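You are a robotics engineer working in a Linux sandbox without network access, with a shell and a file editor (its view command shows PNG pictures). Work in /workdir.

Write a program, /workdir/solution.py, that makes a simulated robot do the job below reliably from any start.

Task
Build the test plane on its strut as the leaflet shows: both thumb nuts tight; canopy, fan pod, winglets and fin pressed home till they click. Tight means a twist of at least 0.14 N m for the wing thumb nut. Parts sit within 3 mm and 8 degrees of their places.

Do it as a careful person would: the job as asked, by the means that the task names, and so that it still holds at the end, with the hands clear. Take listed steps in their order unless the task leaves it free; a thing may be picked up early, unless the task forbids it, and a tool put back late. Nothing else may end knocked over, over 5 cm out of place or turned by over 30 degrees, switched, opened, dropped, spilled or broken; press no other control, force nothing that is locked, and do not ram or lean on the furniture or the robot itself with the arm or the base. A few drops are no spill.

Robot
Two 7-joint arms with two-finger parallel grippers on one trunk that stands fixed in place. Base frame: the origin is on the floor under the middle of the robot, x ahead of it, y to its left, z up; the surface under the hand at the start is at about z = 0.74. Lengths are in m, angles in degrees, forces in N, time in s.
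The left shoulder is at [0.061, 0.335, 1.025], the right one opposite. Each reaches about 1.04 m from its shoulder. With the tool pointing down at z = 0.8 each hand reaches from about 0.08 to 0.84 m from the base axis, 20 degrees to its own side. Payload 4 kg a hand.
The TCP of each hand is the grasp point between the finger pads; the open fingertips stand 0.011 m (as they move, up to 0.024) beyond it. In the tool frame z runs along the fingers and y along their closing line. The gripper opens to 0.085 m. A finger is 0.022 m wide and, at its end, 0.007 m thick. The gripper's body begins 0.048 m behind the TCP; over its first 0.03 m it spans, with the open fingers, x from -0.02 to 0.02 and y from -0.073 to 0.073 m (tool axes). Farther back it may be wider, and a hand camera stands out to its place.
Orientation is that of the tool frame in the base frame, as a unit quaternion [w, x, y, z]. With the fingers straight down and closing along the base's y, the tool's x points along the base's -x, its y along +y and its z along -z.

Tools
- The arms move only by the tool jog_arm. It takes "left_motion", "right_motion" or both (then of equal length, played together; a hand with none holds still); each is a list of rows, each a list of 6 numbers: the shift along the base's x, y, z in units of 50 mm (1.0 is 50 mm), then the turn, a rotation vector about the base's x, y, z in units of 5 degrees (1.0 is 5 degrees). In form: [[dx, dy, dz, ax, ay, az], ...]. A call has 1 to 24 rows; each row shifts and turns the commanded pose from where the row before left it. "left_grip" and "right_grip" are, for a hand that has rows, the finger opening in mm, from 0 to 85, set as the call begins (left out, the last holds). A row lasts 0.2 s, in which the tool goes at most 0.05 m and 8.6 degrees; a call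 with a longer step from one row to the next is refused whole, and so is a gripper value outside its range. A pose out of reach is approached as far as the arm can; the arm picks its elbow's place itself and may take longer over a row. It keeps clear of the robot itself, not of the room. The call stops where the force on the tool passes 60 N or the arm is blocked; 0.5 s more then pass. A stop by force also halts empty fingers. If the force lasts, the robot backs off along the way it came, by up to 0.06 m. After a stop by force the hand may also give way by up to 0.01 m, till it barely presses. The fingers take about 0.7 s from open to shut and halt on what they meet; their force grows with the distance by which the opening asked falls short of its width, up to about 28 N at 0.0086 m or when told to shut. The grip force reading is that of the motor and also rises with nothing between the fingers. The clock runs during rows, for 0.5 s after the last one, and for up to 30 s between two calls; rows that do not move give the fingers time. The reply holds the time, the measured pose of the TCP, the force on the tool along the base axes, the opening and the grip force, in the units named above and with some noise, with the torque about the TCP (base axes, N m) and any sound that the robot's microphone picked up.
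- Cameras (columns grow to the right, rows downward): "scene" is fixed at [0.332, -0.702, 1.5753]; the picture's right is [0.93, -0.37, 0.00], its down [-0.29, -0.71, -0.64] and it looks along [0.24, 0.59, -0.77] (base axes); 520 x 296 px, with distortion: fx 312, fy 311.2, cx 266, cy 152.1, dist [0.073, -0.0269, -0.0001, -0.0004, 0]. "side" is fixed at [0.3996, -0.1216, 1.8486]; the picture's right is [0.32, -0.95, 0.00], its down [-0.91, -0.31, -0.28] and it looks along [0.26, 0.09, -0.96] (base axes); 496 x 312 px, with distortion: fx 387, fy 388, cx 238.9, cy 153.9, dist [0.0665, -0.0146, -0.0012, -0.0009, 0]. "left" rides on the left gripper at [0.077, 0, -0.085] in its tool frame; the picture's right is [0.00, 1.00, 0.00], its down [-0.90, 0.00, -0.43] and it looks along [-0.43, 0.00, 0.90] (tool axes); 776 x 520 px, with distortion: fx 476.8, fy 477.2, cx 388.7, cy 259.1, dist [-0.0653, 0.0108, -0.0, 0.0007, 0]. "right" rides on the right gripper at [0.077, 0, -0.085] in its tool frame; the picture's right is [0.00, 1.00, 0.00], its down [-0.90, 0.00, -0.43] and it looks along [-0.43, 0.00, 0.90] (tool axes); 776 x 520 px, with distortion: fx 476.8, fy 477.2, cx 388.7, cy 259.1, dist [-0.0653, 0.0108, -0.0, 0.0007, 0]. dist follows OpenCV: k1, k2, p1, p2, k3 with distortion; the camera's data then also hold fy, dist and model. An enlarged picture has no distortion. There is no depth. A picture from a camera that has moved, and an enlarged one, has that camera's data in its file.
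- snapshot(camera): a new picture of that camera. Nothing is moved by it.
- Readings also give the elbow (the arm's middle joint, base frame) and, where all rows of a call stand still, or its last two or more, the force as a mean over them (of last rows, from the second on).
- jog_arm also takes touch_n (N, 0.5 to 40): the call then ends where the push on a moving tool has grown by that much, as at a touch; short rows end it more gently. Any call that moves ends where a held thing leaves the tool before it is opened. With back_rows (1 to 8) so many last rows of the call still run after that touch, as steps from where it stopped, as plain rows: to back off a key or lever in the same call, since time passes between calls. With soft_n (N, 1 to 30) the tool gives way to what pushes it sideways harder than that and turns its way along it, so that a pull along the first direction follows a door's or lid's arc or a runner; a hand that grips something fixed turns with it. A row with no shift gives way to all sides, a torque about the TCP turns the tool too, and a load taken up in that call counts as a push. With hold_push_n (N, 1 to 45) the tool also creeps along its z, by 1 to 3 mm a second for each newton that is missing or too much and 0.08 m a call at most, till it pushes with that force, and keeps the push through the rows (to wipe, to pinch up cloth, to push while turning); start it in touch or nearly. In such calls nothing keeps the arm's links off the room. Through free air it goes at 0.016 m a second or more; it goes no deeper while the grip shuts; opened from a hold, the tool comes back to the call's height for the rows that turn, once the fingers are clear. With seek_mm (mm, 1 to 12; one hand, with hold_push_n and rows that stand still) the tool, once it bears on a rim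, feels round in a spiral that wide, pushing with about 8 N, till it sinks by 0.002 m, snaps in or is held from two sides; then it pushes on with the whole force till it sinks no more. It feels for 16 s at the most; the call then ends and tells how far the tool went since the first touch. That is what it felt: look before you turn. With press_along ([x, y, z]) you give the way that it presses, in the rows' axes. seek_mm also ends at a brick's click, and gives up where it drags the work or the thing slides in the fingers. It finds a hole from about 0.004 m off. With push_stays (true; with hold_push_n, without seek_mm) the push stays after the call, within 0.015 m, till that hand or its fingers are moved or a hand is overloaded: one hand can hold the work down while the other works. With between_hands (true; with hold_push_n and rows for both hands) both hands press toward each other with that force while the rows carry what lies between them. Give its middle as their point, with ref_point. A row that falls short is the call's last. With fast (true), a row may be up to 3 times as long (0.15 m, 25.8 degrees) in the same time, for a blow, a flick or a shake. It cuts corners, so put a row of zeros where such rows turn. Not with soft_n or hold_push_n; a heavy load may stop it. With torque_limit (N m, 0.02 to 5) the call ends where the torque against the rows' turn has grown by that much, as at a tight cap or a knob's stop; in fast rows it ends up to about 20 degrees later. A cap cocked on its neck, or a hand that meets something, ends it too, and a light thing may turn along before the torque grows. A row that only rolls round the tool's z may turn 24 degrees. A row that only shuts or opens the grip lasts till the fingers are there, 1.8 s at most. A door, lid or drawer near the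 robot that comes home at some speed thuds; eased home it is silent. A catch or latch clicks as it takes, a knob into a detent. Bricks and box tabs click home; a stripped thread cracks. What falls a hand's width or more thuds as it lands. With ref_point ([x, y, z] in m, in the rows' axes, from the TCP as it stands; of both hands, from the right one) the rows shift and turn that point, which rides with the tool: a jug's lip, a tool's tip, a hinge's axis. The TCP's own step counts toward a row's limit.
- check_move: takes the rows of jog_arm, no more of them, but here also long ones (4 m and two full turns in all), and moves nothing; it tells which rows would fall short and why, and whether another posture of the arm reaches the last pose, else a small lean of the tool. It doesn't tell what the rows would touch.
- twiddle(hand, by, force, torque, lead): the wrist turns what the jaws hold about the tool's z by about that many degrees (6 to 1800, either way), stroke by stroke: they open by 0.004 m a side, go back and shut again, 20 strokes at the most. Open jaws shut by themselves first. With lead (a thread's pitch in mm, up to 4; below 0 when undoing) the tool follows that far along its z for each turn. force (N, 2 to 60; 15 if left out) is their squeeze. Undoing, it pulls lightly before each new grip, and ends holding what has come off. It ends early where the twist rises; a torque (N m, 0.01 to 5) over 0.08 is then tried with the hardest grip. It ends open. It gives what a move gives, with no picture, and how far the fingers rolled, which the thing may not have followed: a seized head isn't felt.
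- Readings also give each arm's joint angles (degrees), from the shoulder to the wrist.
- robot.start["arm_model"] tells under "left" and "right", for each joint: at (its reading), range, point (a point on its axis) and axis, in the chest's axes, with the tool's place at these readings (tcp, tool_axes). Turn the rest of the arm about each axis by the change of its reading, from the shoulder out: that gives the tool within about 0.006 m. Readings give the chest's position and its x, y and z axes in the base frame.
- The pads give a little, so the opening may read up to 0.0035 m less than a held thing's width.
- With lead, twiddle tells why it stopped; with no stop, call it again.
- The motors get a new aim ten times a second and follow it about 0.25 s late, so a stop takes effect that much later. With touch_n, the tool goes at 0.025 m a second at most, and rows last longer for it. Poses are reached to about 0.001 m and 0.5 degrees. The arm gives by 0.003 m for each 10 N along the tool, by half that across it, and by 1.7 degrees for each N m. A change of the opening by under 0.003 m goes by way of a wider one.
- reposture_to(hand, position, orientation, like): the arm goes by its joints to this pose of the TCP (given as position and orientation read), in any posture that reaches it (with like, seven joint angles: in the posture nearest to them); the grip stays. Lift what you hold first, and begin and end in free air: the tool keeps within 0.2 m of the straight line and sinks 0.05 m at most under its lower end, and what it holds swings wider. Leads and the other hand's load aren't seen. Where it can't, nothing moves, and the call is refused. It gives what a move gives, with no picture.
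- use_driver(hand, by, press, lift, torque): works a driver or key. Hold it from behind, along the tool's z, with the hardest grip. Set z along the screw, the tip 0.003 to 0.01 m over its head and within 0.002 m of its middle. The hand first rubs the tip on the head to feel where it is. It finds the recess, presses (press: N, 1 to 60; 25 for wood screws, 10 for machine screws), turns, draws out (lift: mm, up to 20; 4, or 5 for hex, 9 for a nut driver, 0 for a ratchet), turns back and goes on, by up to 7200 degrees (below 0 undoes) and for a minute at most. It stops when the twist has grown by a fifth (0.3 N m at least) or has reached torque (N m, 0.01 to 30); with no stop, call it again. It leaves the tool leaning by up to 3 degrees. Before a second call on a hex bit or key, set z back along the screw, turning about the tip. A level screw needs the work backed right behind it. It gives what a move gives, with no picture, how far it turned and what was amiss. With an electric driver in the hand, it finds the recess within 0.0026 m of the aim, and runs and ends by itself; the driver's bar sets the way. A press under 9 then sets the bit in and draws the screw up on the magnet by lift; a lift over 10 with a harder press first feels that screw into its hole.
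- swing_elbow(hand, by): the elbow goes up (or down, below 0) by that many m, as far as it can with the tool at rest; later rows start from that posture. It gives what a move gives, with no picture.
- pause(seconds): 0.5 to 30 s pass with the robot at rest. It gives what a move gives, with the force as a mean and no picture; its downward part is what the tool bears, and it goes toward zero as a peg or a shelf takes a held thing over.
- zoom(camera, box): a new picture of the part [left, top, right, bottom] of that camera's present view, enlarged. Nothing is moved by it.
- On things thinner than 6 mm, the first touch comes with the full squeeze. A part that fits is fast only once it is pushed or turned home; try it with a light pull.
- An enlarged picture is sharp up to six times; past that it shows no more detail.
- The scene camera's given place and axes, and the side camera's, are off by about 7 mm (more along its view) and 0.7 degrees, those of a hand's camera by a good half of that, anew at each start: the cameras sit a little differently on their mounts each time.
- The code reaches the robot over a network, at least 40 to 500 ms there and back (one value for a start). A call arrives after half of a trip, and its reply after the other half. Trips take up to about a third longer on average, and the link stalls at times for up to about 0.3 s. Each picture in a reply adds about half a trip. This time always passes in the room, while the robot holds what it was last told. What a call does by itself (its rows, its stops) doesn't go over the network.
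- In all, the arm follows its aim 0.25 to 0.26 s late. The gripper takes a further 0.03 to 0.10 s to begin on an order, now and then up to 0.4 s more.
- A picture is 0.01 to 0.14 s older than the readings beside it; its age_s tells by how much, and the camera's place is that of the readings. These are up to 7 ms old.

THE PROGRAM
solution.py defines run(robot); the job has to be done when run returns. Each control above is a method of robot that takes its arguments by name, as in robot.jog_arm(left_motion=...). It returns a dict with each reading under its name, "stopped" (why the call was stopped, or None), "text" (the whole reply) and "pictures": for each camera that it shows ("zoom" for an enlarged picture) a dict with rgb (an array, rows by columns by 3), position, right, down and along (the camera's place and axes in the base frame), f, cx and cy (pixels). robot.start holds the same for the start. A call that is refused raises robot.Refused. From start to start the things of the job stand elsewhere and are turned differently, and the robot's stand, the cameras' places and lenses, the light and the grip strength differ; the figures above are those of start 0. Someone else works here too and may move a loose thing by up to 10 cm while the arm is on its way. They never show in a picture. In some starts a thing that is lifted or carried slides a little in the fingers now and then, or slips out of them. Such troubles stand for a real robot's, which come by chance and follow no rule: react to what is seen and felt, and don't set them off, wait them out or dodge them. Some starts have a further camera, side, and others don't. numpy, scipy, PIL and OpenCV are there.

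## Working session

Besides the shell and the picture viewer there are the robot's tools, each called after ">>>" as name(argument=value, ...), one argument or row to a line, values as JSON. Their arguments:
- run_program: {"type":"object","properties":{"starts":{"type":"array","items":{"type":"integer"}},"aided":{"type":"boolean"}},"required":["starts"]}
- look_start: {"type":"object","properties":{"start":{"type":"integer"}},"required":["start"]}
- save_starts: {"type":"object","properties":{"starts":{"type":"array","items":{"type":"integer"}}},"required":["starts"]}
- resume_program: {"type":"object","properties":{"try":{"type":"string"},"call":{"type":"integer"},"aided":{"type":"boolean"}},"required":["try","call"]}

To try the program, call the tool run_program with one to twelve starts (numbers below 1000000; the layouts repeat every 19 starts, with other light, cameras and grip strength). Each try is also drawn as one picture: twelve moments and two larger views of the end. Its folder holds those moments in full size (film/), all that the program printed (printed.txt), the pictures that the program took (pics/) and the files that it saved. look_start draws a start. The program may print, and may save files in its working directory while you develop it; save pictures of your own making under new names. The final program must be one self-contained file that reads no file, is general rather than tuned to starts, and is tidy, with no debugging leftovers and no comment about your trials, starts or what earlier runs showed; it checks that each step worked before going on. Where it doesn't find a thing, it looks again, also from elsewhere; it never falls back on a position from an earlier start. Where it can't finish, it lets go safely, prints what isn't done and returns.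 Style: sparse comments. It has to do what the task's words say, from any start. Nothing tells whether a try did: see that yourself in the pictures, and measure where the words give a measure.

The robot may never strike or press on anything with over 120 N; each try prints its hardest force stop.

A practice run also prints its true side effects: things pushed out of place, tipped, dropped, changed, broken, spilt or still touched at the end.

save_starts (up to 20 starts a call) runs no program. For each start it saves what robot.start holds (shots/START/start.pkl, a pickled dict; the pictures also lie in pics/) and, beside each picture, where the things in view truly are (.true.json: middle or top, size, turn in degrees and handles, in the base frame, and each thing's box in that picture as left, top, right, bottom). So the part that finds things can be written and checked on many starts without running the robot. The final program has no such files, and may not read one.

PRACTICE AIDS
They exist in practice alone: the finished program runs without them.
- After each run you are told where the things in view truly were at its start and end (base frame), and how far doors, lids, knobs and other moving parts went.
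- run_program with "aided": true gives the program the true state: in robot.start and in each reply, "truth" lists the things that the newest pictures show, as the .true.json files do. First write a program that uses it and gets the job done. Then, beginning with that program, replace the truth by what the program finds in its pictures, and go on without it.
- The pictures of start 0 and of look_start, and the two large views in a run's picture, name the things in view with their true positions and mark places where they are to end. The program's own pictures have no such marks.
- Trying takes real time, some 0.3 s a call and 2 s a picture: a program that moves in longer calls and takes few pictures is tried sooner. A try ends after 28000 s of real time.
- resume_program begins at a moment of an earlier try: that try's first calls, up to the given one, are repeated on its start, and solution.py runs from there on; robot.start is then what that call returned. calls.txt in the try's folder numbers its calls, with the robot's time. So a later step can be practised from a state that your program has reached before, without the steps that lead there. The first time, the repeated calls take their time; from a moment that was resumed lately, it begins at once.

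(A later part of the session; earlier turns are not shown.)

```bash
cd /workdir && cat src/f_plan.py
```

```text
# ---------------------------------------------------------------- planning

# The closing direction (degrees from the part's x) and its roll, the width, the middle of the grip, and a cost.
Pinch = collections.namedtuple("Pinch", "direction width middle cost roll", defaults=(0, 0))
ALL_ROUND = range(0, 180, 15)
PINCHES = {
    "nose weight": [Pinch(90, 22, (0, 0, 13)), Pinch(0, 14, (0, 0, 13), 0.1)],
    "battery": [Pinch(90, 23, (0, 0, 17)), Pinch(0, 44, (0, 0, 17), 0.2)],
    "receiver": [Pinch(90, 24, (0, 0, 17)), Pinch(0, 14, (0, 0, 17), 0.1)],
    "servo": [Pinch(90, 11.8, (2, 0, 14)), Pinch(0, 32, (0, 0, 18), 1)] + [Pinch(a, 11.8, (5.5, 0, 32), 1.2) for a in (0, 90)],
    "canopy": [Pinch(90, 38, (x, 0, 11), abs(x) / 30) for x in (0, -25, 25)],
    "tailplane": [Pinch(0, 40.4, (0, y, 9), abs(y) / 24) for y in (0, 14, -14, 24, -24)],
    "wing": [Pinch(90, 18, (-2, 0, 20)), Pinch(0, 40.5, (-2.2, 0, 20), 0.4)],
    "thumb nut": [Pinch(a, 19.7, (0, 0, 12)) for a in ALL_ROUND],
    "winglet": [Pinch(90, 4, (-5, 0, 24)), Pinch(0, 22, (-10.4, 0, 27), 0.7, 23), Pinch(0, 25, (-7, 0, 19), 0.8, 23)],
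    "fan pod": [Pinch(90, 30, (-2, 0, 31)), Pinch(0, 41.1, (0.5, 0, 31), 0.3)],
    "aerial": [Pinch(a, 9.8, (0, 0, 21)) for a in ALL_ROUND],
    "fin": [Pinch(90, 4, (-6, 0, 38)), Pinch(0, 29, (-8.7, 0, 45), 0.7, 14.5)],
}
# By how many degrees the closing line may be rolled and turned off a pinch when a part is only shifted.
ASKEW = {"nose weight": (10, 45), "battery": (20, 45), "receiver": (10, 45), "servo": (10, 45), "canopy": (30, 15),
         "tailplane": (30, 15), "wing": (10, 15), "thumb nut": (20, 0), "fan pod": (0, 45)}
# What may point up as a fallen part is set down on its way to standing upright, and once it has come to rest.
SIDES = [(up, up) for up in (EX, -EX, EY, -EY)]
HALFWAY = {"nose weight": SIDES, "battery": SIDES, "receiver": SIDES, "servo": SIDES[2:], "fan pod": SIDES[2:],
           "thumb nut": [(turn(EZ, a) @ EX,) * 2 for a in range(0, 360, 30)],
           "canopy": [(turn(EY, a) @ EZ, EZ) for a in (65, -65)],
           **dict.fromkeys(PLATES, [(EY, EY), (turn(EX, -12) @ EZ, EY)])}
PAD = np.array([(s * x, 0, z) for s in (1, -1) for x, z in ((7, 9), (9.8, 7.8), (11, 5), (11, -28))]) * MM


class Place:
    """Where a part goes on its base (mm). It enters by `depth`, the pads keep `low` over the part's foot, and it
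    is let go `short` of its place. A part that clicks can be pressed at the point `press`."""

    def __init__(self, kind, base, at, depth, low, short=0, spins=(0,), press=None):
        self.kind, self.base, self.T = kind, base, pose(np.array(at) * MM)
        self.depth, self.low, self.short = depth * MM, low * MM, short * MM
        self.spins, self.press, self.clicks = spins, press, press is not None


def leaflet():
    """The places in the order of the leaflet's steps."""
    either, round_ = (0, 180), range(0, 360, 30)
    tailplane = Place("tailplane", None, (TAIL_X, 0, 0), 8, 0.5)
    wing = Place("wing", None, (STUD_X, 0, 0), 22, 10)
    return [Place("nose weight", None, (127.35, 0, -7), 12.3, 12, 2.5, either),
            Place("battery", None, (93.05, 0, -13.7), 19, 17, 4, either),
            Place("receiver", None, (58.8, 0, -13.7), 19, 17, 4, either),
            *[Place("servo", None, (x, 0, -15), 15, 17.5) for x in (-56.35, -92.4)],
            Place("canopy", None, (93.05, 0, 0), 16, 3, press=(0, 0, 23)),
            tailplane, wing,
            *[Place("thumb nut", None, (STUD_X, y, 9.2), 13, 3.5, 4.9, round_) for y in (STUD_Y, -STUD_Y)],
            *[Place("winglet", wing, (-4.1, y, 4.4), 6.3, 7.5, press=(-12.5, 0, 38.1)) for y in (-141.2, 141.2)],
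            Place("fan pod", wing, (-2.1, 0, 12.2), 10.4, 18, press=(-2, 0, 46)),
            Place("aerial", None, (-117.5, 0, -9.6), 9.6, 12, 0, round_),
            Place("fin", tailplane, (0, 0, -7.9), 12.4, 22, press=(-12, 0, 68.5))]


class Grasp:
    """A pose of the tool in a part's frame. A grasp that is not `square` to the part only serves to shift it."""

    def __init__(self, T, width, cost, square=True):
        self.T, self.width, self.cost, self.square = T, width, cost, square

    def fitted(self, shape):
        """The grasp centred on what lies between the pads, if they would hold that."""
        if self.square:
            return self
        points = apply(inv(self.T), shape.skin) / MM - [0, 0, tip_beyond(self.width)]
        held, beside = (points[within(points, [-9 - m, -42, -35], [9 + m, 42, m - 1.5])] for m in (0, 3))
        if not len(held):
            return None
        held, beside = (p[np.abs(p[:, 1]) < self.width / 2 + 12] for p in (held, beside))
        low, high = held[:, 1].min(initial=0), held[:, 1].max(initial=0)
        if not low < -2 < 2 < high or high - low < 0.6 * self.width or np.ptp(beside[:, 1]) > high - low + 2.5:
            return None
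        if abs(held[held[:, 1] > high - 0.7, 2].mean() - held[held[:, 1] < low + 0.7, 2].mean()) > 0.7 * (high - low):
            return None
        shift = 0, (low + high) / 2, tip_beyond(self.width) - tip_beyond(high - low)
        return Grasp(self.T @ pose(np.array(shift) * MM), high - low, self.cost, False)


def grasps(part, ups, low=None, askew=((0, 0, 0),)):
    """The part's pinches at all leans. The pads keep off a table under each of `ups`, and over the level `low`."""
    floors = [(up, (part.shape.corners @ up).min() + 0.7 * MM) for up in ups] + [(EZ, low)] * (low is not None)
    leans = np.array([[turn(EY, lean) @ turn(EZ, flip) @ UPRIGHT for flip in (0, 180)] for lean in range(-180, 180, 5)])
    found = []
    for (direction, width, middle, cost, own_roll), (roll, skew, slide) in itertools.product(PINCHES[part.kind], askew):
        square = not (roll or skew or slide)
        R = turn(EZ, direction - 90 + skew) @ turn(EX, own_roll + roll) @ leans[::2 - square].reshape(-1, 3, 3)
        R = R[np.all([-R[:, :, 2] @ up > np.cos(np.radians(STEEPEST)) for up, _ in floors], 0)]
        if part.kind in ROUND and square:
            R = R[np.all([np.abs(R[:, :, 1] @ up) < 0.1 for up in ups if abs(up[2]) < 0.9] + [np.ones(len(R))], 0)]
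        pads = np.vstack([PAD + EY * side * (width / 2 + 11) * MM for side in (1, -1)])
        at = (middle + slide * R[:, :, 0]) * MM
        for up, level in floors * 2:
            way = up - R[:, :, 1] * (R[:, :, 1] @ up)[:, None]
            at += way * (np.maximum(level - at @ up - (up @ R @ pads.T).min(1), 0) / (way @ up))[:, None]
        at += R[:, :, 2] * (9 - tip_beyond(width)) * MM
        cost += abs(roll) / 25 + abs(skew) / 60 + abs(slide) / 15 + 0.5 * (not square)
        body = gripper(round(width + 8)).corners.T
        clear = np.all([at @ up + (up @ R @ body).min(1) > level - 0.7 * MM for up, level in floors[:len(ups)]], 0)
        found += [Grasp(pose(p, r), width, cost, square) for p, r in zip(at[clear], R[clear])]
    return found


def stands(kind, lying):
    """What may point up as a part is next set down, and after that."""
    best = EY if kind in PLATES else EZ
    ways = [(EZ, EZ)] * (kind in ASKEW) + HALFWAY.get(kind, [])
    return [(up, landed) for up, landed in ways if up is EZ or angle(up, best) < angle(lying, best) - 30]


def steps(poses):
    """Poses along straight lines, closely spaced where the tool is low."""
    found = []
    for A, B in zip(poses, poses[1:]):
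        n = int(norm(B[:3, 3] - A[:3, 3]) / (9 * MM if A[2, 3] < poses[0][2, 3] + 0.022 else 18 * MM)) + 1
        found += [shifted(A, (B - A)[:3, 3] * i / n) for i in range(1, n + 1)]
    return found


class Way:
    """Poses of the tool from a part outwards, with the opening of the fingers."""

    def __init__(self, poses, opening, cost):
        self.poses, self.opening, self.cost = poses, opening, cost


class Space:
    """The room that the things leave for a hand and its load."""
    ROOMY = 5 * MM

    def __init__(self, things, floor):
        self.points = np.vstack([apply(T, shape.skin) for shape, T in things])
        self.floor = floor

    def gap(self, poses, shape, least, on_floor=None):
        """The least gap of the shape at poses that differ by shifts; the search ends once it is under `least`."""
        gap, R = self.ROOMY, poses[0][:3, :3]
        sample = shape.sample @ R.T
        if on_floor is not None and any(self.floor.gap_under(sample + T[:3, 3]) < on_floor for T in poses):
            return -1
        points, shifts = self.points @ R, np.array([T[:3, 3] for T in poses]) @ R
        points = points[within(points, shape.corners.min(0) + shifts.min(0) - gap, shape.corners.max(0) + shifts.max(0) + gap)]
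        for solid in shape.solids:
            low, high = solid.corners.min(0), solid.corners.max(0)
            swept = points[within(points, low + shifts.min(0) - gap, high + shifts.max(0) + gap)]
            for shift in shifts if len(swept) else ():
                near = swept[within(swept, low + shift - gap, high + shift + gap)] - shift
                gap = np.min((near @ solid.planes[:, :3].T + solid.planes[:, 3]).max(1), initial=gap)
                if gap < least:
                    return gap
        return gap

    def cramp(self, gap):
        return (1 - gap / self.ROOMY) ** 2

    def open_way(self, hand, T, width, extras=(14, 8)):
        """How open fingers get to and from a pose."""
        back, best = -T[:3, 2], None
        routes = [[0.07 * back]]
        if back[2] < 0.99:
            aside = unit(back * [1, 1, 0])
            routes += [[0.07 * EZ], [0.07 * aside + 4 * MM * EZ], [0.02 * back, 0.06 * aside + 0.03 * back],
                       [0.01 * back, 0.15 * aside + 0.01 * back]]
        if self.gap([T], gripper(round(width)), 0.2 * MM, 0.2 * MM) < 0.2 * MM:
            return None
        for (i, opening), (j, route) in itertools.product(enumerate(round(width + e) for e in extras), enumerate(routes)):
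            cost = 0.3 * i + 0.1 * j
            if best is None or cost < best.cost:
                poses = [T, shifted(T, route[0] * 0.025 / norm(route[0]))] + [shifted(T, shift) for shift in route]
                poses = [T] + [hand.within_reach(P) for P in poses[1 + (len(route) > 1):]]
                gap = self.gap([T, *steps(poses + [hand.overhead(poses[-1])])], gripper(opening), 1 * MM, 0)
                if gap >= 1 * MM and (best is None or cost + self.cramp(gap) < best.cost):
                    best = Way(poses, opening, cost + self.cramp(gap))
        return best

    def laden_way(self, hand, T, grasp, shape, depth=0.0):
        """How a held part gets clear: straight up, or a little up and then aside."""
        rise = max(depth, 3 * MM) + 4 * MM
        routes = [[(rise + 0.012) * EZ]]
        if not depth:
            sides = sorted((turn(EZ, a) @ EX for a in range(0, 360, 30)), key=lambda side: side @ T[:3, 2])
            routes += [[z * EZ, z * EZ + far * side] for far in (0.04, 0.08) for z in (0.02, 8 * MM) for side in sides]
            routes += [[4 * MM * EZ, 4 * MM * EZ + 0.15 * side] for side in sides[:3]]
        for i, route in enumerate(routes):
            poses = [T] + [shifted(T, shift) for shift in route]
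            if min(map(hand.spare, poses)) < 4 * MM:
                continue
            path = steps(poses + [hand.overhead(poses[-1])])
            clear = [P @ inv(grasp.T) for P in path if P[2, 3] > poses[1][2, 3] - (1e-6 if i else 0.012)]
            gap = self.gap(clear, shape, 1.5 * MM, 0 if i else None)
            if gap >= 1.5 * MM:
                gap = min(gap + 2 * MM, self.gap(path, gripper(round(grasp.width)), 1 * MM, 0))
                if gap >= 1 * MM:
                    return Way(poses, grasp.width, 0.4 * (i > 0) + 0.5 * self.cramp(gap))
        return None

    def visit(self, hand, grasp, shape, T, depth=0.0, extras=(14, 8)):
        """The ways with open and with laden fingers for a part that stands at T."""
        empty = self.open_way(hand, T @ grasp.T, grasp.width, extras)
        laden = empty and self.laden_way(hand, T @ grasp.T, grasp, shape, depth)
        return laden and (empty, laden)


class Move:
    """One hand takes a part to `goal`, a place or a spot on the mat. Without a grasp, it drags the part there."""

    def __init__(self, hand, grasp, pick, goal, put, cost, offset=None):
        self.hand, self.grasp, self.pick, self.goal, self.put, self.offset = hand, grasp, pick, goal, put, offset
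        self.cost, self.landing = cost + sum(way.cost for way in pick + put), goal


class Planner:
    def __init__(self, scene, hands):
        self.scene, self.hands = scene, hands

    def space(self, part, without=(), extra=()):
        return Space(self.scene.things([part, *without]) + list(extra), self.scene.floor)

    def endings(self, part, place, up):
        """The grasps with which the arms can bring the part to its place, with the turn it then has there."""
        seat = shifted(self.scene.seat(place), place.short * EZ)
        choice, found = [g for g in grasps(part, [up], place.low) if g.cost < 1], []
        for hand, spin in itertools.product(self.hands, place.spins) if choice else ():
            offset = pose(R=turn(EZ, spin))
            costs = hand.strain(seat @ offset @ np.array([g.T for g in choice]))
            found += [(cost + g.cost, hand, g, offset, seat @ offset) for cost, g in zip(costs, choice) if cost < np.inf]
        return sorted(found, key=lambda ending: ending[0])

    def rated(self, options, T):
        """(cost, hand, grasp, ...) tuples, in order of cost once the strain of taking the part at T is added."""
        found = []
        for hand in self.hands:
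            own = [option for option in options if option[1] is hand]
            costs = hand.strain(T @ np.array([option[2].T for option in own])) if own else ()
            found += [(option[0] + cost, *option[1:]) for option, cost in zip(own, costs) if cost < np.inf]
        return sorted(found, key=lambda option: option[0])

    def direct(self, part, T, place, space, endings, limit=np.inf):
        """The best single carry from T to the place, if there is one under the limit."""
        best, picks = None, {}
        for cost, hand, grasp, offset, goal in self.rated(endings, T):
            if cost >= limit:
                break
            if (hand, grasp) not in picks:
                picks[hand, grasp] = space.visit(hand, grasp, part.shape, T, part.depth)
            pick = picks[hand, grasp]
            put = pick and space.visit(hand, grasp, part.shape, goal, place.depth - place.short + 3 * MM, (8,))
            if put:
                move = Move(hand, grasp, pick, goal, put, cost, offset)
                if move.cost < limit:
                    best, limit = move, move.cost - 0.1
        return best

    def picks(self, part, space, up, most=6):
        """The best ways of lifting the part that let it be set down again with `up` upwards."""
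        roll, skew = ASKEW.get(part.kind, (0, 0))
        ups, found = [part.T[2, :3]] + [up] * int(angle(part.T[2, :3], up) > 30), []
        ways = sorted(itertools.product(range(-roll, roll + 1, 10), range(-skew, skew + 1, 15), (0, 6, -6)), key=any)
        for askew in ways[:1], ways[1:] * (len(ups) == 1):
            options = [(g.cost + angle(g.T[:3, 2], -up) / 100, hand, g)
                       for g in grasps(part, ups, None, askew) for hand in self.hands]
            for cost, hand, grasp in self.rated(options, part.T):
                if len(found) >= most and cost > min(pick[0] for pick in found):
                    break
                grasp = grasp.fitted(part.shape)
                pick = grasp and space.visit(hand, grasp, part.shape, part.T)
                if pick:
                    found.append((cost + pick[0].cost + pick[1].cost, hand, grasp, pick))
            if min((pick[0] for pick in found), default=9) < 1:
                break
        return sorted(found, key=lambda pick: pick[0])[:most]

    def spots(self, part, hand, towards):
        """Roomy spots on the mat in easy reach of the hand, those nearest to a point first."""
        floor = self.scene.floor
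        room = floor.room(self.scene.things([part]) + self.scene.planned())[::5, ::5].ravel()
        points = floor.points[::5, ::5].reshape(-1, 3)
        need = 0.035 + min(part.shape.radius, 0.05)
        cost = norm(points - towards) + 4 * np.maximum(need + 0.03 - room, 0)
        cost[(room < need - 0.015) | (np.abs(norm(points[:, :2] - hand.shoulder[:2]) - 0.54) > 0.2)] = np.inf
        for _ in range(8):
            if cost.min() < np.inf:
                point = points[cost.argmin()]
                cost[norm(points - point) < 0.05] = np.inf
                yield point

    def placings(self, part, space, hand, grasp, carried, landed, spots, onward=()):
        """Poses at the spots to set the part down in, with their ways; those first that ease the onward grasps."""
        options = []
        for i, point in enumerate(spots):
            goals = np.array([part.shape.resting(carried, yaw, point) for yaw in range(0, 360, 30)])
            for goal, strain in zip(goals, hand.strain(goals @ grasp.T)):
                if strain < np.inf:
                    options.append((strain + (self.rated(onward, part.shape.landed(goal, landed)) + [(9,)])[0][0] + i / 30, goal))
        for _, goal in sorted(options, key=lambda option: option[0])[:8]:
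            put = space.visit(hand, grasp, part.shape, goal, extras=(14,))
            if put:
                yield goal, put

    def relay(self, part, place, without=()):
        """A carry to a spot on the mat from which the part gets to its place, or at least nearer to that."""
        space, later = self.space(part, without), self.space(part, without, self.scene.planned(place))
        shape, lying, fallback = part.shape, part.T[2, :3], None
        spots = {hand: list(self.spots(part, hand, np.r_[0.5, self.scene.seat(place)[1, 3] / 2, TABLE_Z])) for hand in self.hands}
        rest = max(part.stances, key=lambda up: up @ lying)
        for up, landed in stands(part.kind, lying) + [(lying, rest)] * int(angle(lying, EZ) > 30):
            picks = [] if fallback and up is lying else self.picks(part, space, up)
            endings = picks and self.endings(part, place, landed)
            turns = [(3 + g.cost, hand, g, *stand) for stand in stands(part.kind, landed) if picks and landed is not EZ
                     for g in grasps(part, [landed, stand[0]]) for hand in self.hands]
            for onward, (cost, hand, grasp, pick) in itertools.product(filter(None, (endings[:60], turns)), picks):
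                for goal, put in self.placings(part, space, hand, grasp, up if grasp.square else lying, landed, spots[hand], onward):
                    move = Move(hand, grasp, pick, goal, put, cost - pick[0].cost - pick[1].cost)
                    move.landing = shape.landed(goal, landed)
                    if onward is turns:
                        costs = (c for c, h, g, *stand in self.rated(turns, move.landing)[:6] if later.visit(h, g, shape, move.landing)
                                 and any(self.placings(part, later, h, g, *stand, spots[h])))
                    else:
                        costs = (m.cost for m in [self.direct(part, move.landing, place, later, endings)] if m)
                    for more in costs:
                        move.cost += more
                        return move
                    if angle(lying, landed) > 30 or norm(goal[:3, 3] - part.T[:3, 3]) > 0.1:
                        fallback = fallback or move
        if fallback:
            fallback.cost += 9
        return fallback

    def drag(self, part):
        """A pull with the fingertips on top of the part, out to where there is more room."""
        space, floor, fingers = self.space(part), self.scene.floor, gripper(0)
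        skin = apply(part.T, part.shape.skin)
        top = skin[skin[:, 2] > skin[:, 2].max() - 1.5 * MM]
        spots = [top.mean(0) + 0.5 * (top[(top @ side).argmax()] - top.mean(0)) * far
                 for far, side in ((0, EX), (1, EX), (1, -EX), (1, EY), (1, -EY))]
        touches = []
        for lean, yaw, spin in itertools.product(range(0, 61, 15), range(0, 360, 15), range(0, 360, 45)):
            R = turn(EZ, yaw) @ turn(EY, lean) @ turn(EZ, spin) @ UPRIGHT
            tips = fingers.corners @ R.T
            tip = tips[tips[:, 2] < tips[:, 2].min() + 0.5 * MM].mean(0)
            if (lean or not spin) and norm(tip) < 0.03:
                touches += [(0.5 * (i > 0), pose(spot + 3 * MM * EZ - tip, R)) for i, spot in enumerate(spots)]
        room, pulls = floor.room(self.scene.things([part])), []
        for far, yaw in itertools.product((0.04, 0.07, 0.1), range(0, 360, 20)):
            pull = turn(EZ, yaw) @ EX * far
            path = [shifted(part.T, pull * u + 2 * MM * EZ) for u in np.linspace(0.15, 1, 10)]
            if space.gap(path, part.shape, 0, 0) >= 0:
                easy = min(abs(norm((part.centre + pull - hand.shoulder)[:2]) - 0.54) for hand in self.hands)
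                gain = 40 * min(room[floor.cell(part.centre + pull)], 0.06) - 10 * pull @ part.T[:3, 2]
                pulls.append((8 * (far + easy) - gain, pull))
        pulls = sorted(pulls, key=lambda rated: rated[0])[:12]
        options = [(cost + touch[0], hand, touch[1]) for hand in self.hands
                   for cost, touch in zip(hand.strain(np.array([T for _, T in touches])), touches) if cost < np.inf]
        moves = []
        for cost, hand, T in sorted(options, key=lambda option: option[0]):
            way = space.open_way(hand, T, 0, (0,))
            for more, pull in pulls if way else ():
                end = shifted(T, pull)
                out = hand.strain(end) < np.inf and space.gap(steps([T, end]), fingers, 1 * MM, 0) >= 1 * MM \
                    and space.open_way(hand, end, 0, (0,))
                if out:
                    moves.append(Move(hand, None, (way,), shifted(part.T, pull), (out,), cost + more))
                    break
            if len(moves) > 11:
                break
        return min(moves, key=lambda move: move.cost, default=None)

    def next_move(self, part, place, without=()):
        endings = self.endings(part, place, part.T[2, :3])
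        move = self.direct(part, part.T, place, self.space(part, without), endings)
        if (move is None or move.cost > 2) and not part.depth:
            relay = self.relay(part, place, without)
            if relay and (move is None or relay.cost + 0.7 < move.cost):
                return relay
        return move

    def place_for(self, part):
        return next(p for p in self.scene.places if p.kind == part.kind and p not in self.scene.filled)

    def loose(self, point, radius):
        """The parts that lie within a radius of a point, the nearest first."""
        gaps = [(norm(apply(p.T, p.shape.sample)[:, :2] - point[:2]).min(), p) for p in self.scene.parts
                if p.T is not None and not p.mounted and not p.depth]
        return [p for gap, p in sorted(gaps, key=lambda pair: pair[0]) if gap < radius]

    def clearing(self, part, place):
        """A part to be shifted first, with its move: one that the mounted part would shut in."""
        seat = self.scene.seat(place)
        outline = apply(seat, part.shape.sample)
        for other in self.loose(seat[:3, 3], part.shape.radius + 0.09) if part.kind in PROPPED else ():
            if other is not part and norm(outline[:, :2] - other.centre[:2]).min() < 0.09:
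                then = self.picks(other, self.space(other, [part], [(part.shape, seat)]), EZ, 1)
                if then and then[0][0] < 0.8:
                    continue
                now = self.picks(other, self.space(other), EZ, 1)
                move = now and (not then or then[0][0] > now[0][0] + 0.4) and self.relay(other, self.place_for(other))
                if move:
                    return other, move
        return None

    def choose(self, place):
        """The part to be moved next for this place, with its move."""
        parts = [p for p in self.scene.parts if p.kind == place.kind and p.T is not None and not p.mounted]
        moves = [(part, move) for part in parts for move in [self.next_move(part, place)] if move]
        if moves:
            part, move = min(moves, key=lambda pair: pair[1].cost)
            return (move.offset is not None and self.clearing(part, place)) or (part, move)
        for part in parts:
            for other in self.loose(part.centre, part.shape.radius + 0.08):
                if other is not part and self.next_move(part, place, [other]):
                    move = self.relay(other, self.place_for(other))
                    if move:
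                        return other, move
        return next(((part, move) for part in parts if not part.depth for move in [self.drag(part)] if move), None)
```

```bash
cd /workdir && sed -n 1,270p src/g_build.py
```

```text
# ---------------------------------------------------------------- the job

NUT_WIDTH, TIGHT = 19.7, 0.2


class Dropped(Trouble):
    """The part has left the fingers."""


class Builder:
    def __init__(self, robot):
        self.hands = [Hand(robot, side, robot.start) for side in ("left", "right")]
        self.scene = self.planner = None
        self.wide_views, self.tight = [], set()

    # Looking

    def use(self, hand):
        for other in self.hands:
            if other is not hand and norm(other.aim[:3, 3] - other.home[:3, 3]) > 0.02:
                other.travel([other.home])
        return hand

    def nearer_first(self, point):
        return sorted(self.hands, key=lambda hand: norm(point - hand.shoulder))

    def look(self, target, distance, yaw, lean, hands=None, radius=None):
        """A picture of the target from the side `yaw`, or None if no hand gets there."""
        for hand in hands or self.nearer_first(target):
            T = hand.viewpoint(target, distance, yaw, lean)
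            if T is None:
                continue
            if self.planner and self.planner.space(None).gap(steps([T, hand.overhead(T)]), gripper(85), 0, 0.01) < 4 * MM:
                continue
            try:
                self.use(hand).travel([T], grip=85)
            except Trouble:
                continue
            if radius:
                return hand.picture(target, radius)
            self.wide_views.append(hand.picture())
            return self.wide_views[-1]
        return None

    def overviews(self, plane):
        for along, x in ((-0.3, 0.5), (-0.3, 0.77), (0.27, 0.77), (0.27, 0.5)):
            yield np.r_[x, plane[1, 3] + along, TABLE_Z], 0.42, 0, 20

    def survey(self):
        for hand in sorted(self.hands, key=lambda hand: abs(hand.at[1, 3] - hand.shoulder[1])):
            hand.reposture(hand.viewpoint(np.r_[0.62, 0.8 * hand.shoulder[1], TABLE_Z], 0.5, 0, 25.4))
            self.wide_views.append(hand.picture())
        plane = find_fuselage(self.wide_views)
        for y in (0, 0.5, -0.5):
            if plane is None:
                self.look(np.r_[0.62, y, TABLE_Z], 0.42, 0, 20)
                plane = find_fuselage(self.wide_views)
        if plane is None:
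            raise Trouble("the fuselage is not to be seen")
        fits, overviews = [], list(self.overviews(plane))
        for hand in self.hands[::-1]:
            for overview in [o for o in overviews if self.nearer_first(o[0])[0] is hand]:
                self.look(*overview)
            for aside in (0, 25, -25):
                for yaw, distance in ((-125, 0.3), (-45, 0.19), (45, 0.3), (125, 0.19)):
                    self.look(plane[:3, 3], distance, heading(plane[:3, 3] - hand.shoulder) + yaw + aside, 0, [hand])
                fit = calibrate([view for view in self.wide_views if view.mount is hand.mount], plane)
                if fit.score > 0.45:
                    break
            fits.append(fit)
        if min(fit.score for fit in fits) < 0.3:
            raise Trouble("the cameras' pictures do not fit the fuselage")
        plane = shifted(fits[0].T, (fits[1].T - fits[0].T)[:3, 3] / 2)
        for hand, fit in zip(self.hands[::-1], fits):
            hand.offset = (fit.T - plane)[:3, 3] * [1, 1, 0]
            hand.aim = shifted(hand.aim, -hand.offset)
            for view in self.wide_views:
                if view.mount is hand.mount:
                    view.stated = shifted(view.stated, -hand.offset)
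        scene = self.scene = Scene(plane, leaflet())
        scene.find_rack(self.wide_views)
        for part in scene.parts[::-1]:
            scene.find_racked(part, self.wide_views)
        for part in scene.parts:
            if part.kind in ASKEW:
                scene.recognise(part, self.wide_views)
        self.map_floor()
        self.planner = Planner(scene, self.hands)

    def map_floor(self):
        self.scene.floor = Floor(self.wide_views, self.scene.things() + self.scene.traces)

    def lookouts(self, near):
        plane = self.scene.plane
        if near is not None:
            for yaw in (0, 90, -90):
                yield np.r_[near[:2], TABLE_Z], 0.3, yaw, 15 * (not yaw)
        yield from self.overviews(plane)
        for yaw, along in itertools.product((180, 90, -90, 0), (-0.15, 0.1)):
            yield apply(plane, [along, 0, -DECK_HEIGHT]), 0.3, yaw, -15
        for x, along in itertools.product((0.36, 0.92), (-0.45, -0.15, 0.15, 0.4)):
            yield np.r_[x, plane[1, 3] + along, TABLE_Z], 0.36, 0, 20

    def search(self, part):
        """Looks for a lost part where it was last, then everywhere."""
        scene, views, rays, tried, near = self.scene, [], [], [], part.last_seen
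        place = self.planner.place_for(part)
        if near is not None and norm((scene.seat(place)[:3, 3] - near)[:2]) < 0.05 and place is self.next_task()[1]:
            self.finish(part, place)
        for view in filter(None, (self.look(*lookout) for lookout in self.lookouts(near) if part.T is None)):
            views.append(view)
            if scene.rack is None:
                scene.find_rack(views)
            scene.find_racked(part, views)
            if part.T is None and part.kind in PROPPED and not part.fell and len(views) > 1:
                scene.recognise(part, views[-4:])
            latest = scene.rays(part, view)
            for point in scene.sightings(part, latest, rays)[:3]:
                if part.T is None and sum(norm(point - other) < 0.015 for other in tried) < 2:
                    tried.append(point)
                    self.examine(part, point, views)
            rays += latest
        part.sought = part.T is None
        self.map_floor()

    def examine(self, part, point, views):
        """Takes close views of what may be the part."""
        views = best_views(views, part.shape, pose(point - part.shape.middle), self.scene.things([part]), 3)
        score, T = max(itertools.chain(*self.scene.guesses(part, point, views), [(0, None)]), key=lambda guess: guess[0])
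        if score > 0.4:
            part.T = T
            views = list(itertools.islice(self.close_views(part, EY, -5, 0.5), 2))
            part.T = None
            if len(views) > 1:
                self.scene.identify(part, point, views)

    def close_views(self, part, side, lean, share=0.7):
        """Enlarged views of the part, first from one side of it and the opposite one, then from others."""
        others, distance, taken = self.scene.things([part]), 0.2 + 0.6 * part.shape.radius, []
        for more, yaw in itertools.product((0, 15), (0, 180, 25, 155, -25, 205, 60, 120, -60, 240)):
            for hand in self.nearer_first(part.centre):
                T = hand.viewpoint(part.centre, distance, heading(side) + yaw, lean + more)
                if T is None:
                    continue
                hand.lens.stated = T @ CAMERA_IN_TOOL
                if all(angle(hand.lens.T[:3, 2], view.T[:3, 2]) > 25 for view in taken) and \
                        shown_share(hand.lens, part.shape, part.T, others) > share:
                    view = self.look(part.centre, distance, heading(side) + yaw, lean + more, [hand], part.shape.radius + 0.01)
                    if view:
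                        taken.append(view)
                        yield view
                        break

    def study(self, part):
        """Sees from its flanks which end of the canopy slopes more, or how a wing or tailplane leans."""
        scene, canopy, views = self.scene, part.kind == "canopy", []
        for view in self.close_views(part, part.T[:3, int(canopy)], -25 if canopy else -5):
            views.append(view)
            if canopy or len(views) > 1:
                best, other = scene.either_end(part, part.T, views, [2, 1.5, 1, 0.7] if canopy else [6, 4, 3, 2, 1.5, 1, 0.7])
                if best.score < 0.3:
                    part.lose(part.centre)
                    raise Trouble(f"the {part.kind} has moved")
                if best.score > other.score + 0.08 / len(views) or not canopy:
                    scene.settle(part, best.T, views)
                    part.studied = True
                    return

    def find_top(self, part):
        """Sees by its label which way up a fallen brick is."""
        for view in self.close_views(part, part.T[:3, 2] + 0.01 * EX, -25 * (abs(part.T[2, 2]) < 0.7)):
            for T, other in itertools.permutations(part.T @ twin for twin in twins(part.kind)):
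                label = find_edges(view, LABELS[part.kind], T, 0.7 * MM, self.scene.things([part]))
                if label and len(label["at"]) > 10 and unit(view.T[:3, 3] - part.centre) @ T[:3, 2] > 0.5:
                    part.T, part.studied = T if label["strength"].mean() > 0.4 else other, True
                    return

    # Handling

    def carry(self, hand, width, way_in, way_out=()):
        try:
            hand.travel(way_in, way_out)
        finally:
            self.still_held(hand, width)

    def still_held(self, hand, width):
        if hand.opening < max(1.5, width / 2 - 3) or "left the tool" in (hand.reply["stopped"] or ""):
            raise Dropped("a part slipped out of the fingers")

    def leave(self, hand, way):
        """Opens the fingers and withdraws them."""
        hand.grip(max(way.opening, hand.opening + 7))
        shift = (hand.at - way.poses[0])[:3, 3]
        hand.follow([(hand.within_reach(shifted(T, shift)), 20 * MM) for T in way.poses[1:]])

    def pick(self, part, move):
        """Takes the part; gives the poses by which it is to be lifted."""
        hand, (way, out), planned, grasp = self.use(move.hand), move.pick, part.T, move.grasp
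        hand.travel(way.poses[-1:], grip=way.opening)
        if not self.scene.check(part, hand.picture(part.centre, part.shape.radius + 0.02)):
            part.lose(part.centre)
            raise Trouble(f"the {part.kind} has moved")
        distance, turning = apart(planned, part.T)
        if distance > 4 * MM or turning > 5:
            raise Trouble(f"the {part.kind} lies otherwise than planned")
        goal, *poses = [hand.within_reach(part.T @ inv(planned) @ T, 3 * MM) for T in way.poses]
        gap = self.scene.floor.gap_under(apply(goal, gripper(round(grasp.width)).corners))
        flat = apply(part.T, part.shape.corners)[:, 2].max() < TABLE_Z + 11 * MM
        goal = shifted(goal, EZ * np.clip((0.4 - 0.8 * flat) * MM - gap, -2 * MM * flat, 2 * MM))
        near = shifted(goal, 5 * MM * unit((poses[0] - goal)[:3, 3]))
        if hand.follow([(T, 8 * MM) for T in poses[-2::-1] + [near]], rest=0, touch_n=4):
            if hand.line(goal, 2.5 * MM, rest=0, touch_n=4):
                hand.home_in(goal, 1.1 * MM)
        reached = apart(hand.at, goal)[0] < 3 * MM
        if reached:
            hand.jog([STILL] * 3, 0)
        widths = [grasp.width] if grasp.square else [grasp.width + 3] + [pinch.width for pinch in PINCHES[part.kind]]
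        wedge = 6 * (part.kind in PLATES and grasp.width > 5)
        if not reached or not max(1.5, min(widths) - 3.5 - 1.5 * wedge) < hand.opening < widths[0] + 3 + wedge:
            hand.failed.append(goal)
            hand.grip(way.opening)
            hand.follow([(T, 20 * MM) for T in poses])
            part.lose(part.centre)
            raise Trouble(f"the fingers missed the {part.kind}")
        shift = (hand.at - out.poses[0])[:3, 3]
        return [hand.within_reach(pose(T[:3, 3] + shift, hand.aim[:3, :3]), 3 * MM) for T in out.poses[1:]]

    def in_hand(self, hand, part, view, margin=0.25):
        """The held part's pose in the tool frame. It is taken to have slid if that fits the view better by the margin."""
        axes, closing, T = np.kron(np.eye(2), hand.at[:3, :3]), hand.at[:3, 1], hand.at @ part.hold
        slack = axes * [1.5e-3, 5e-4, 2e-4, 0.004, 0.05 if part.kind in PROPPED else 0.01, 0.004]
        starts = [shifted(T, closing * y * MM) for y in (0, 1, -1)]
        if part.kind in PLATES and hand.opening > 8:
            # Held by its edges, a plate settles along their wedge and turns in its own plane.
            wedge = T[:3, 2] - closing * (closing @ T[:3, 2])
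            starts += [shifted(T, wedge * along * MM) for along in (3, -3, -6, -9, -12)]
            slack = np.c_[slack, np.r_[wedge, 0, 0, 0] * 1.5e-3, np.r_[0, 0, 0, T[:3, 1]] * 0.05]
        firm = max((fit_edges([view], part.shape, start, slack, [2.5, 1.5, 1, 0.7, 0.5]) for start in starts),
                   key=lambda fit: fit.score - 10 * apart(fit.T, T)[0])
        T = shifted(T, closing * (closing @ (firm.T - T)[:3, 3]))
        starts = [shifted(T, -EZ * drop * MM) for drop in (0, 4, 8)]
        starts += [turned(T, turn(closing, a), hand.at[:3, 3]) for a in (10, -10, 20, -20)]
        slack = np.c_[axes * [5e-4, 5e-4, 5e-4, 0.006, 0.1, 0.006], 3e-3 * np.eye(6)[2]]
        slid = max((fit_edges([view], part.shape, start, slack, [4, 3, 2, 1.5, 1, 0.7, 0.5]) for start in starts),
                   key=lambda fit: fit.score * min(fit.count, 40))
        return inv(hand.at) @ (slid if slid.score > max(firm.score + margin, 0.7) and slid.count >= 25 else firm).T

    def lower(self, part, move):
        """Sets the held part down at the move's goal."""
        hand, goal = move.hand, move.goal @ inv(part.hold)
        if hand.line(shifted(goal, 6 * MM * EZ), 5 * MM, rest=0, touch_n=2):
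            hand.line(shifted(goal, -2 * MM * EZ), 1.5 * MM, touch_n=1.5)
        self.still_held(hand, move.grasp.width)
        self.leave(hand, move.put[0])
        self.scene.settle(part, move.landing, [], part.depth)
        view = hand.picture(part.centre, part.shape.radius + 0.03)
        if not (move.grasp.square and apart(move.goal, move.landing)[1] < 30 and self.scene.check(part, view)):
            studied, before = part.studied, part.T
            part.lose(part.centre)
            if not part.fell and part.kind in ASKEW:
                self.scene.recognise(part, [view])
            if studied and part.kind == "canopy" and part.T is not None:
                half_turn = turned(part.T, turn(EZ, 180), part.centre)
                part.T, part.studied = min(part.T, half_turn, key=lambda T: apart(T, before)[1]), True

    def set_down(self, part, move):
        if move.grasp.square:
            view = move.hand.picture(apply(move.hand.at @ part.hold, part.shape.middle), part.shape.radius + 0.02)
```

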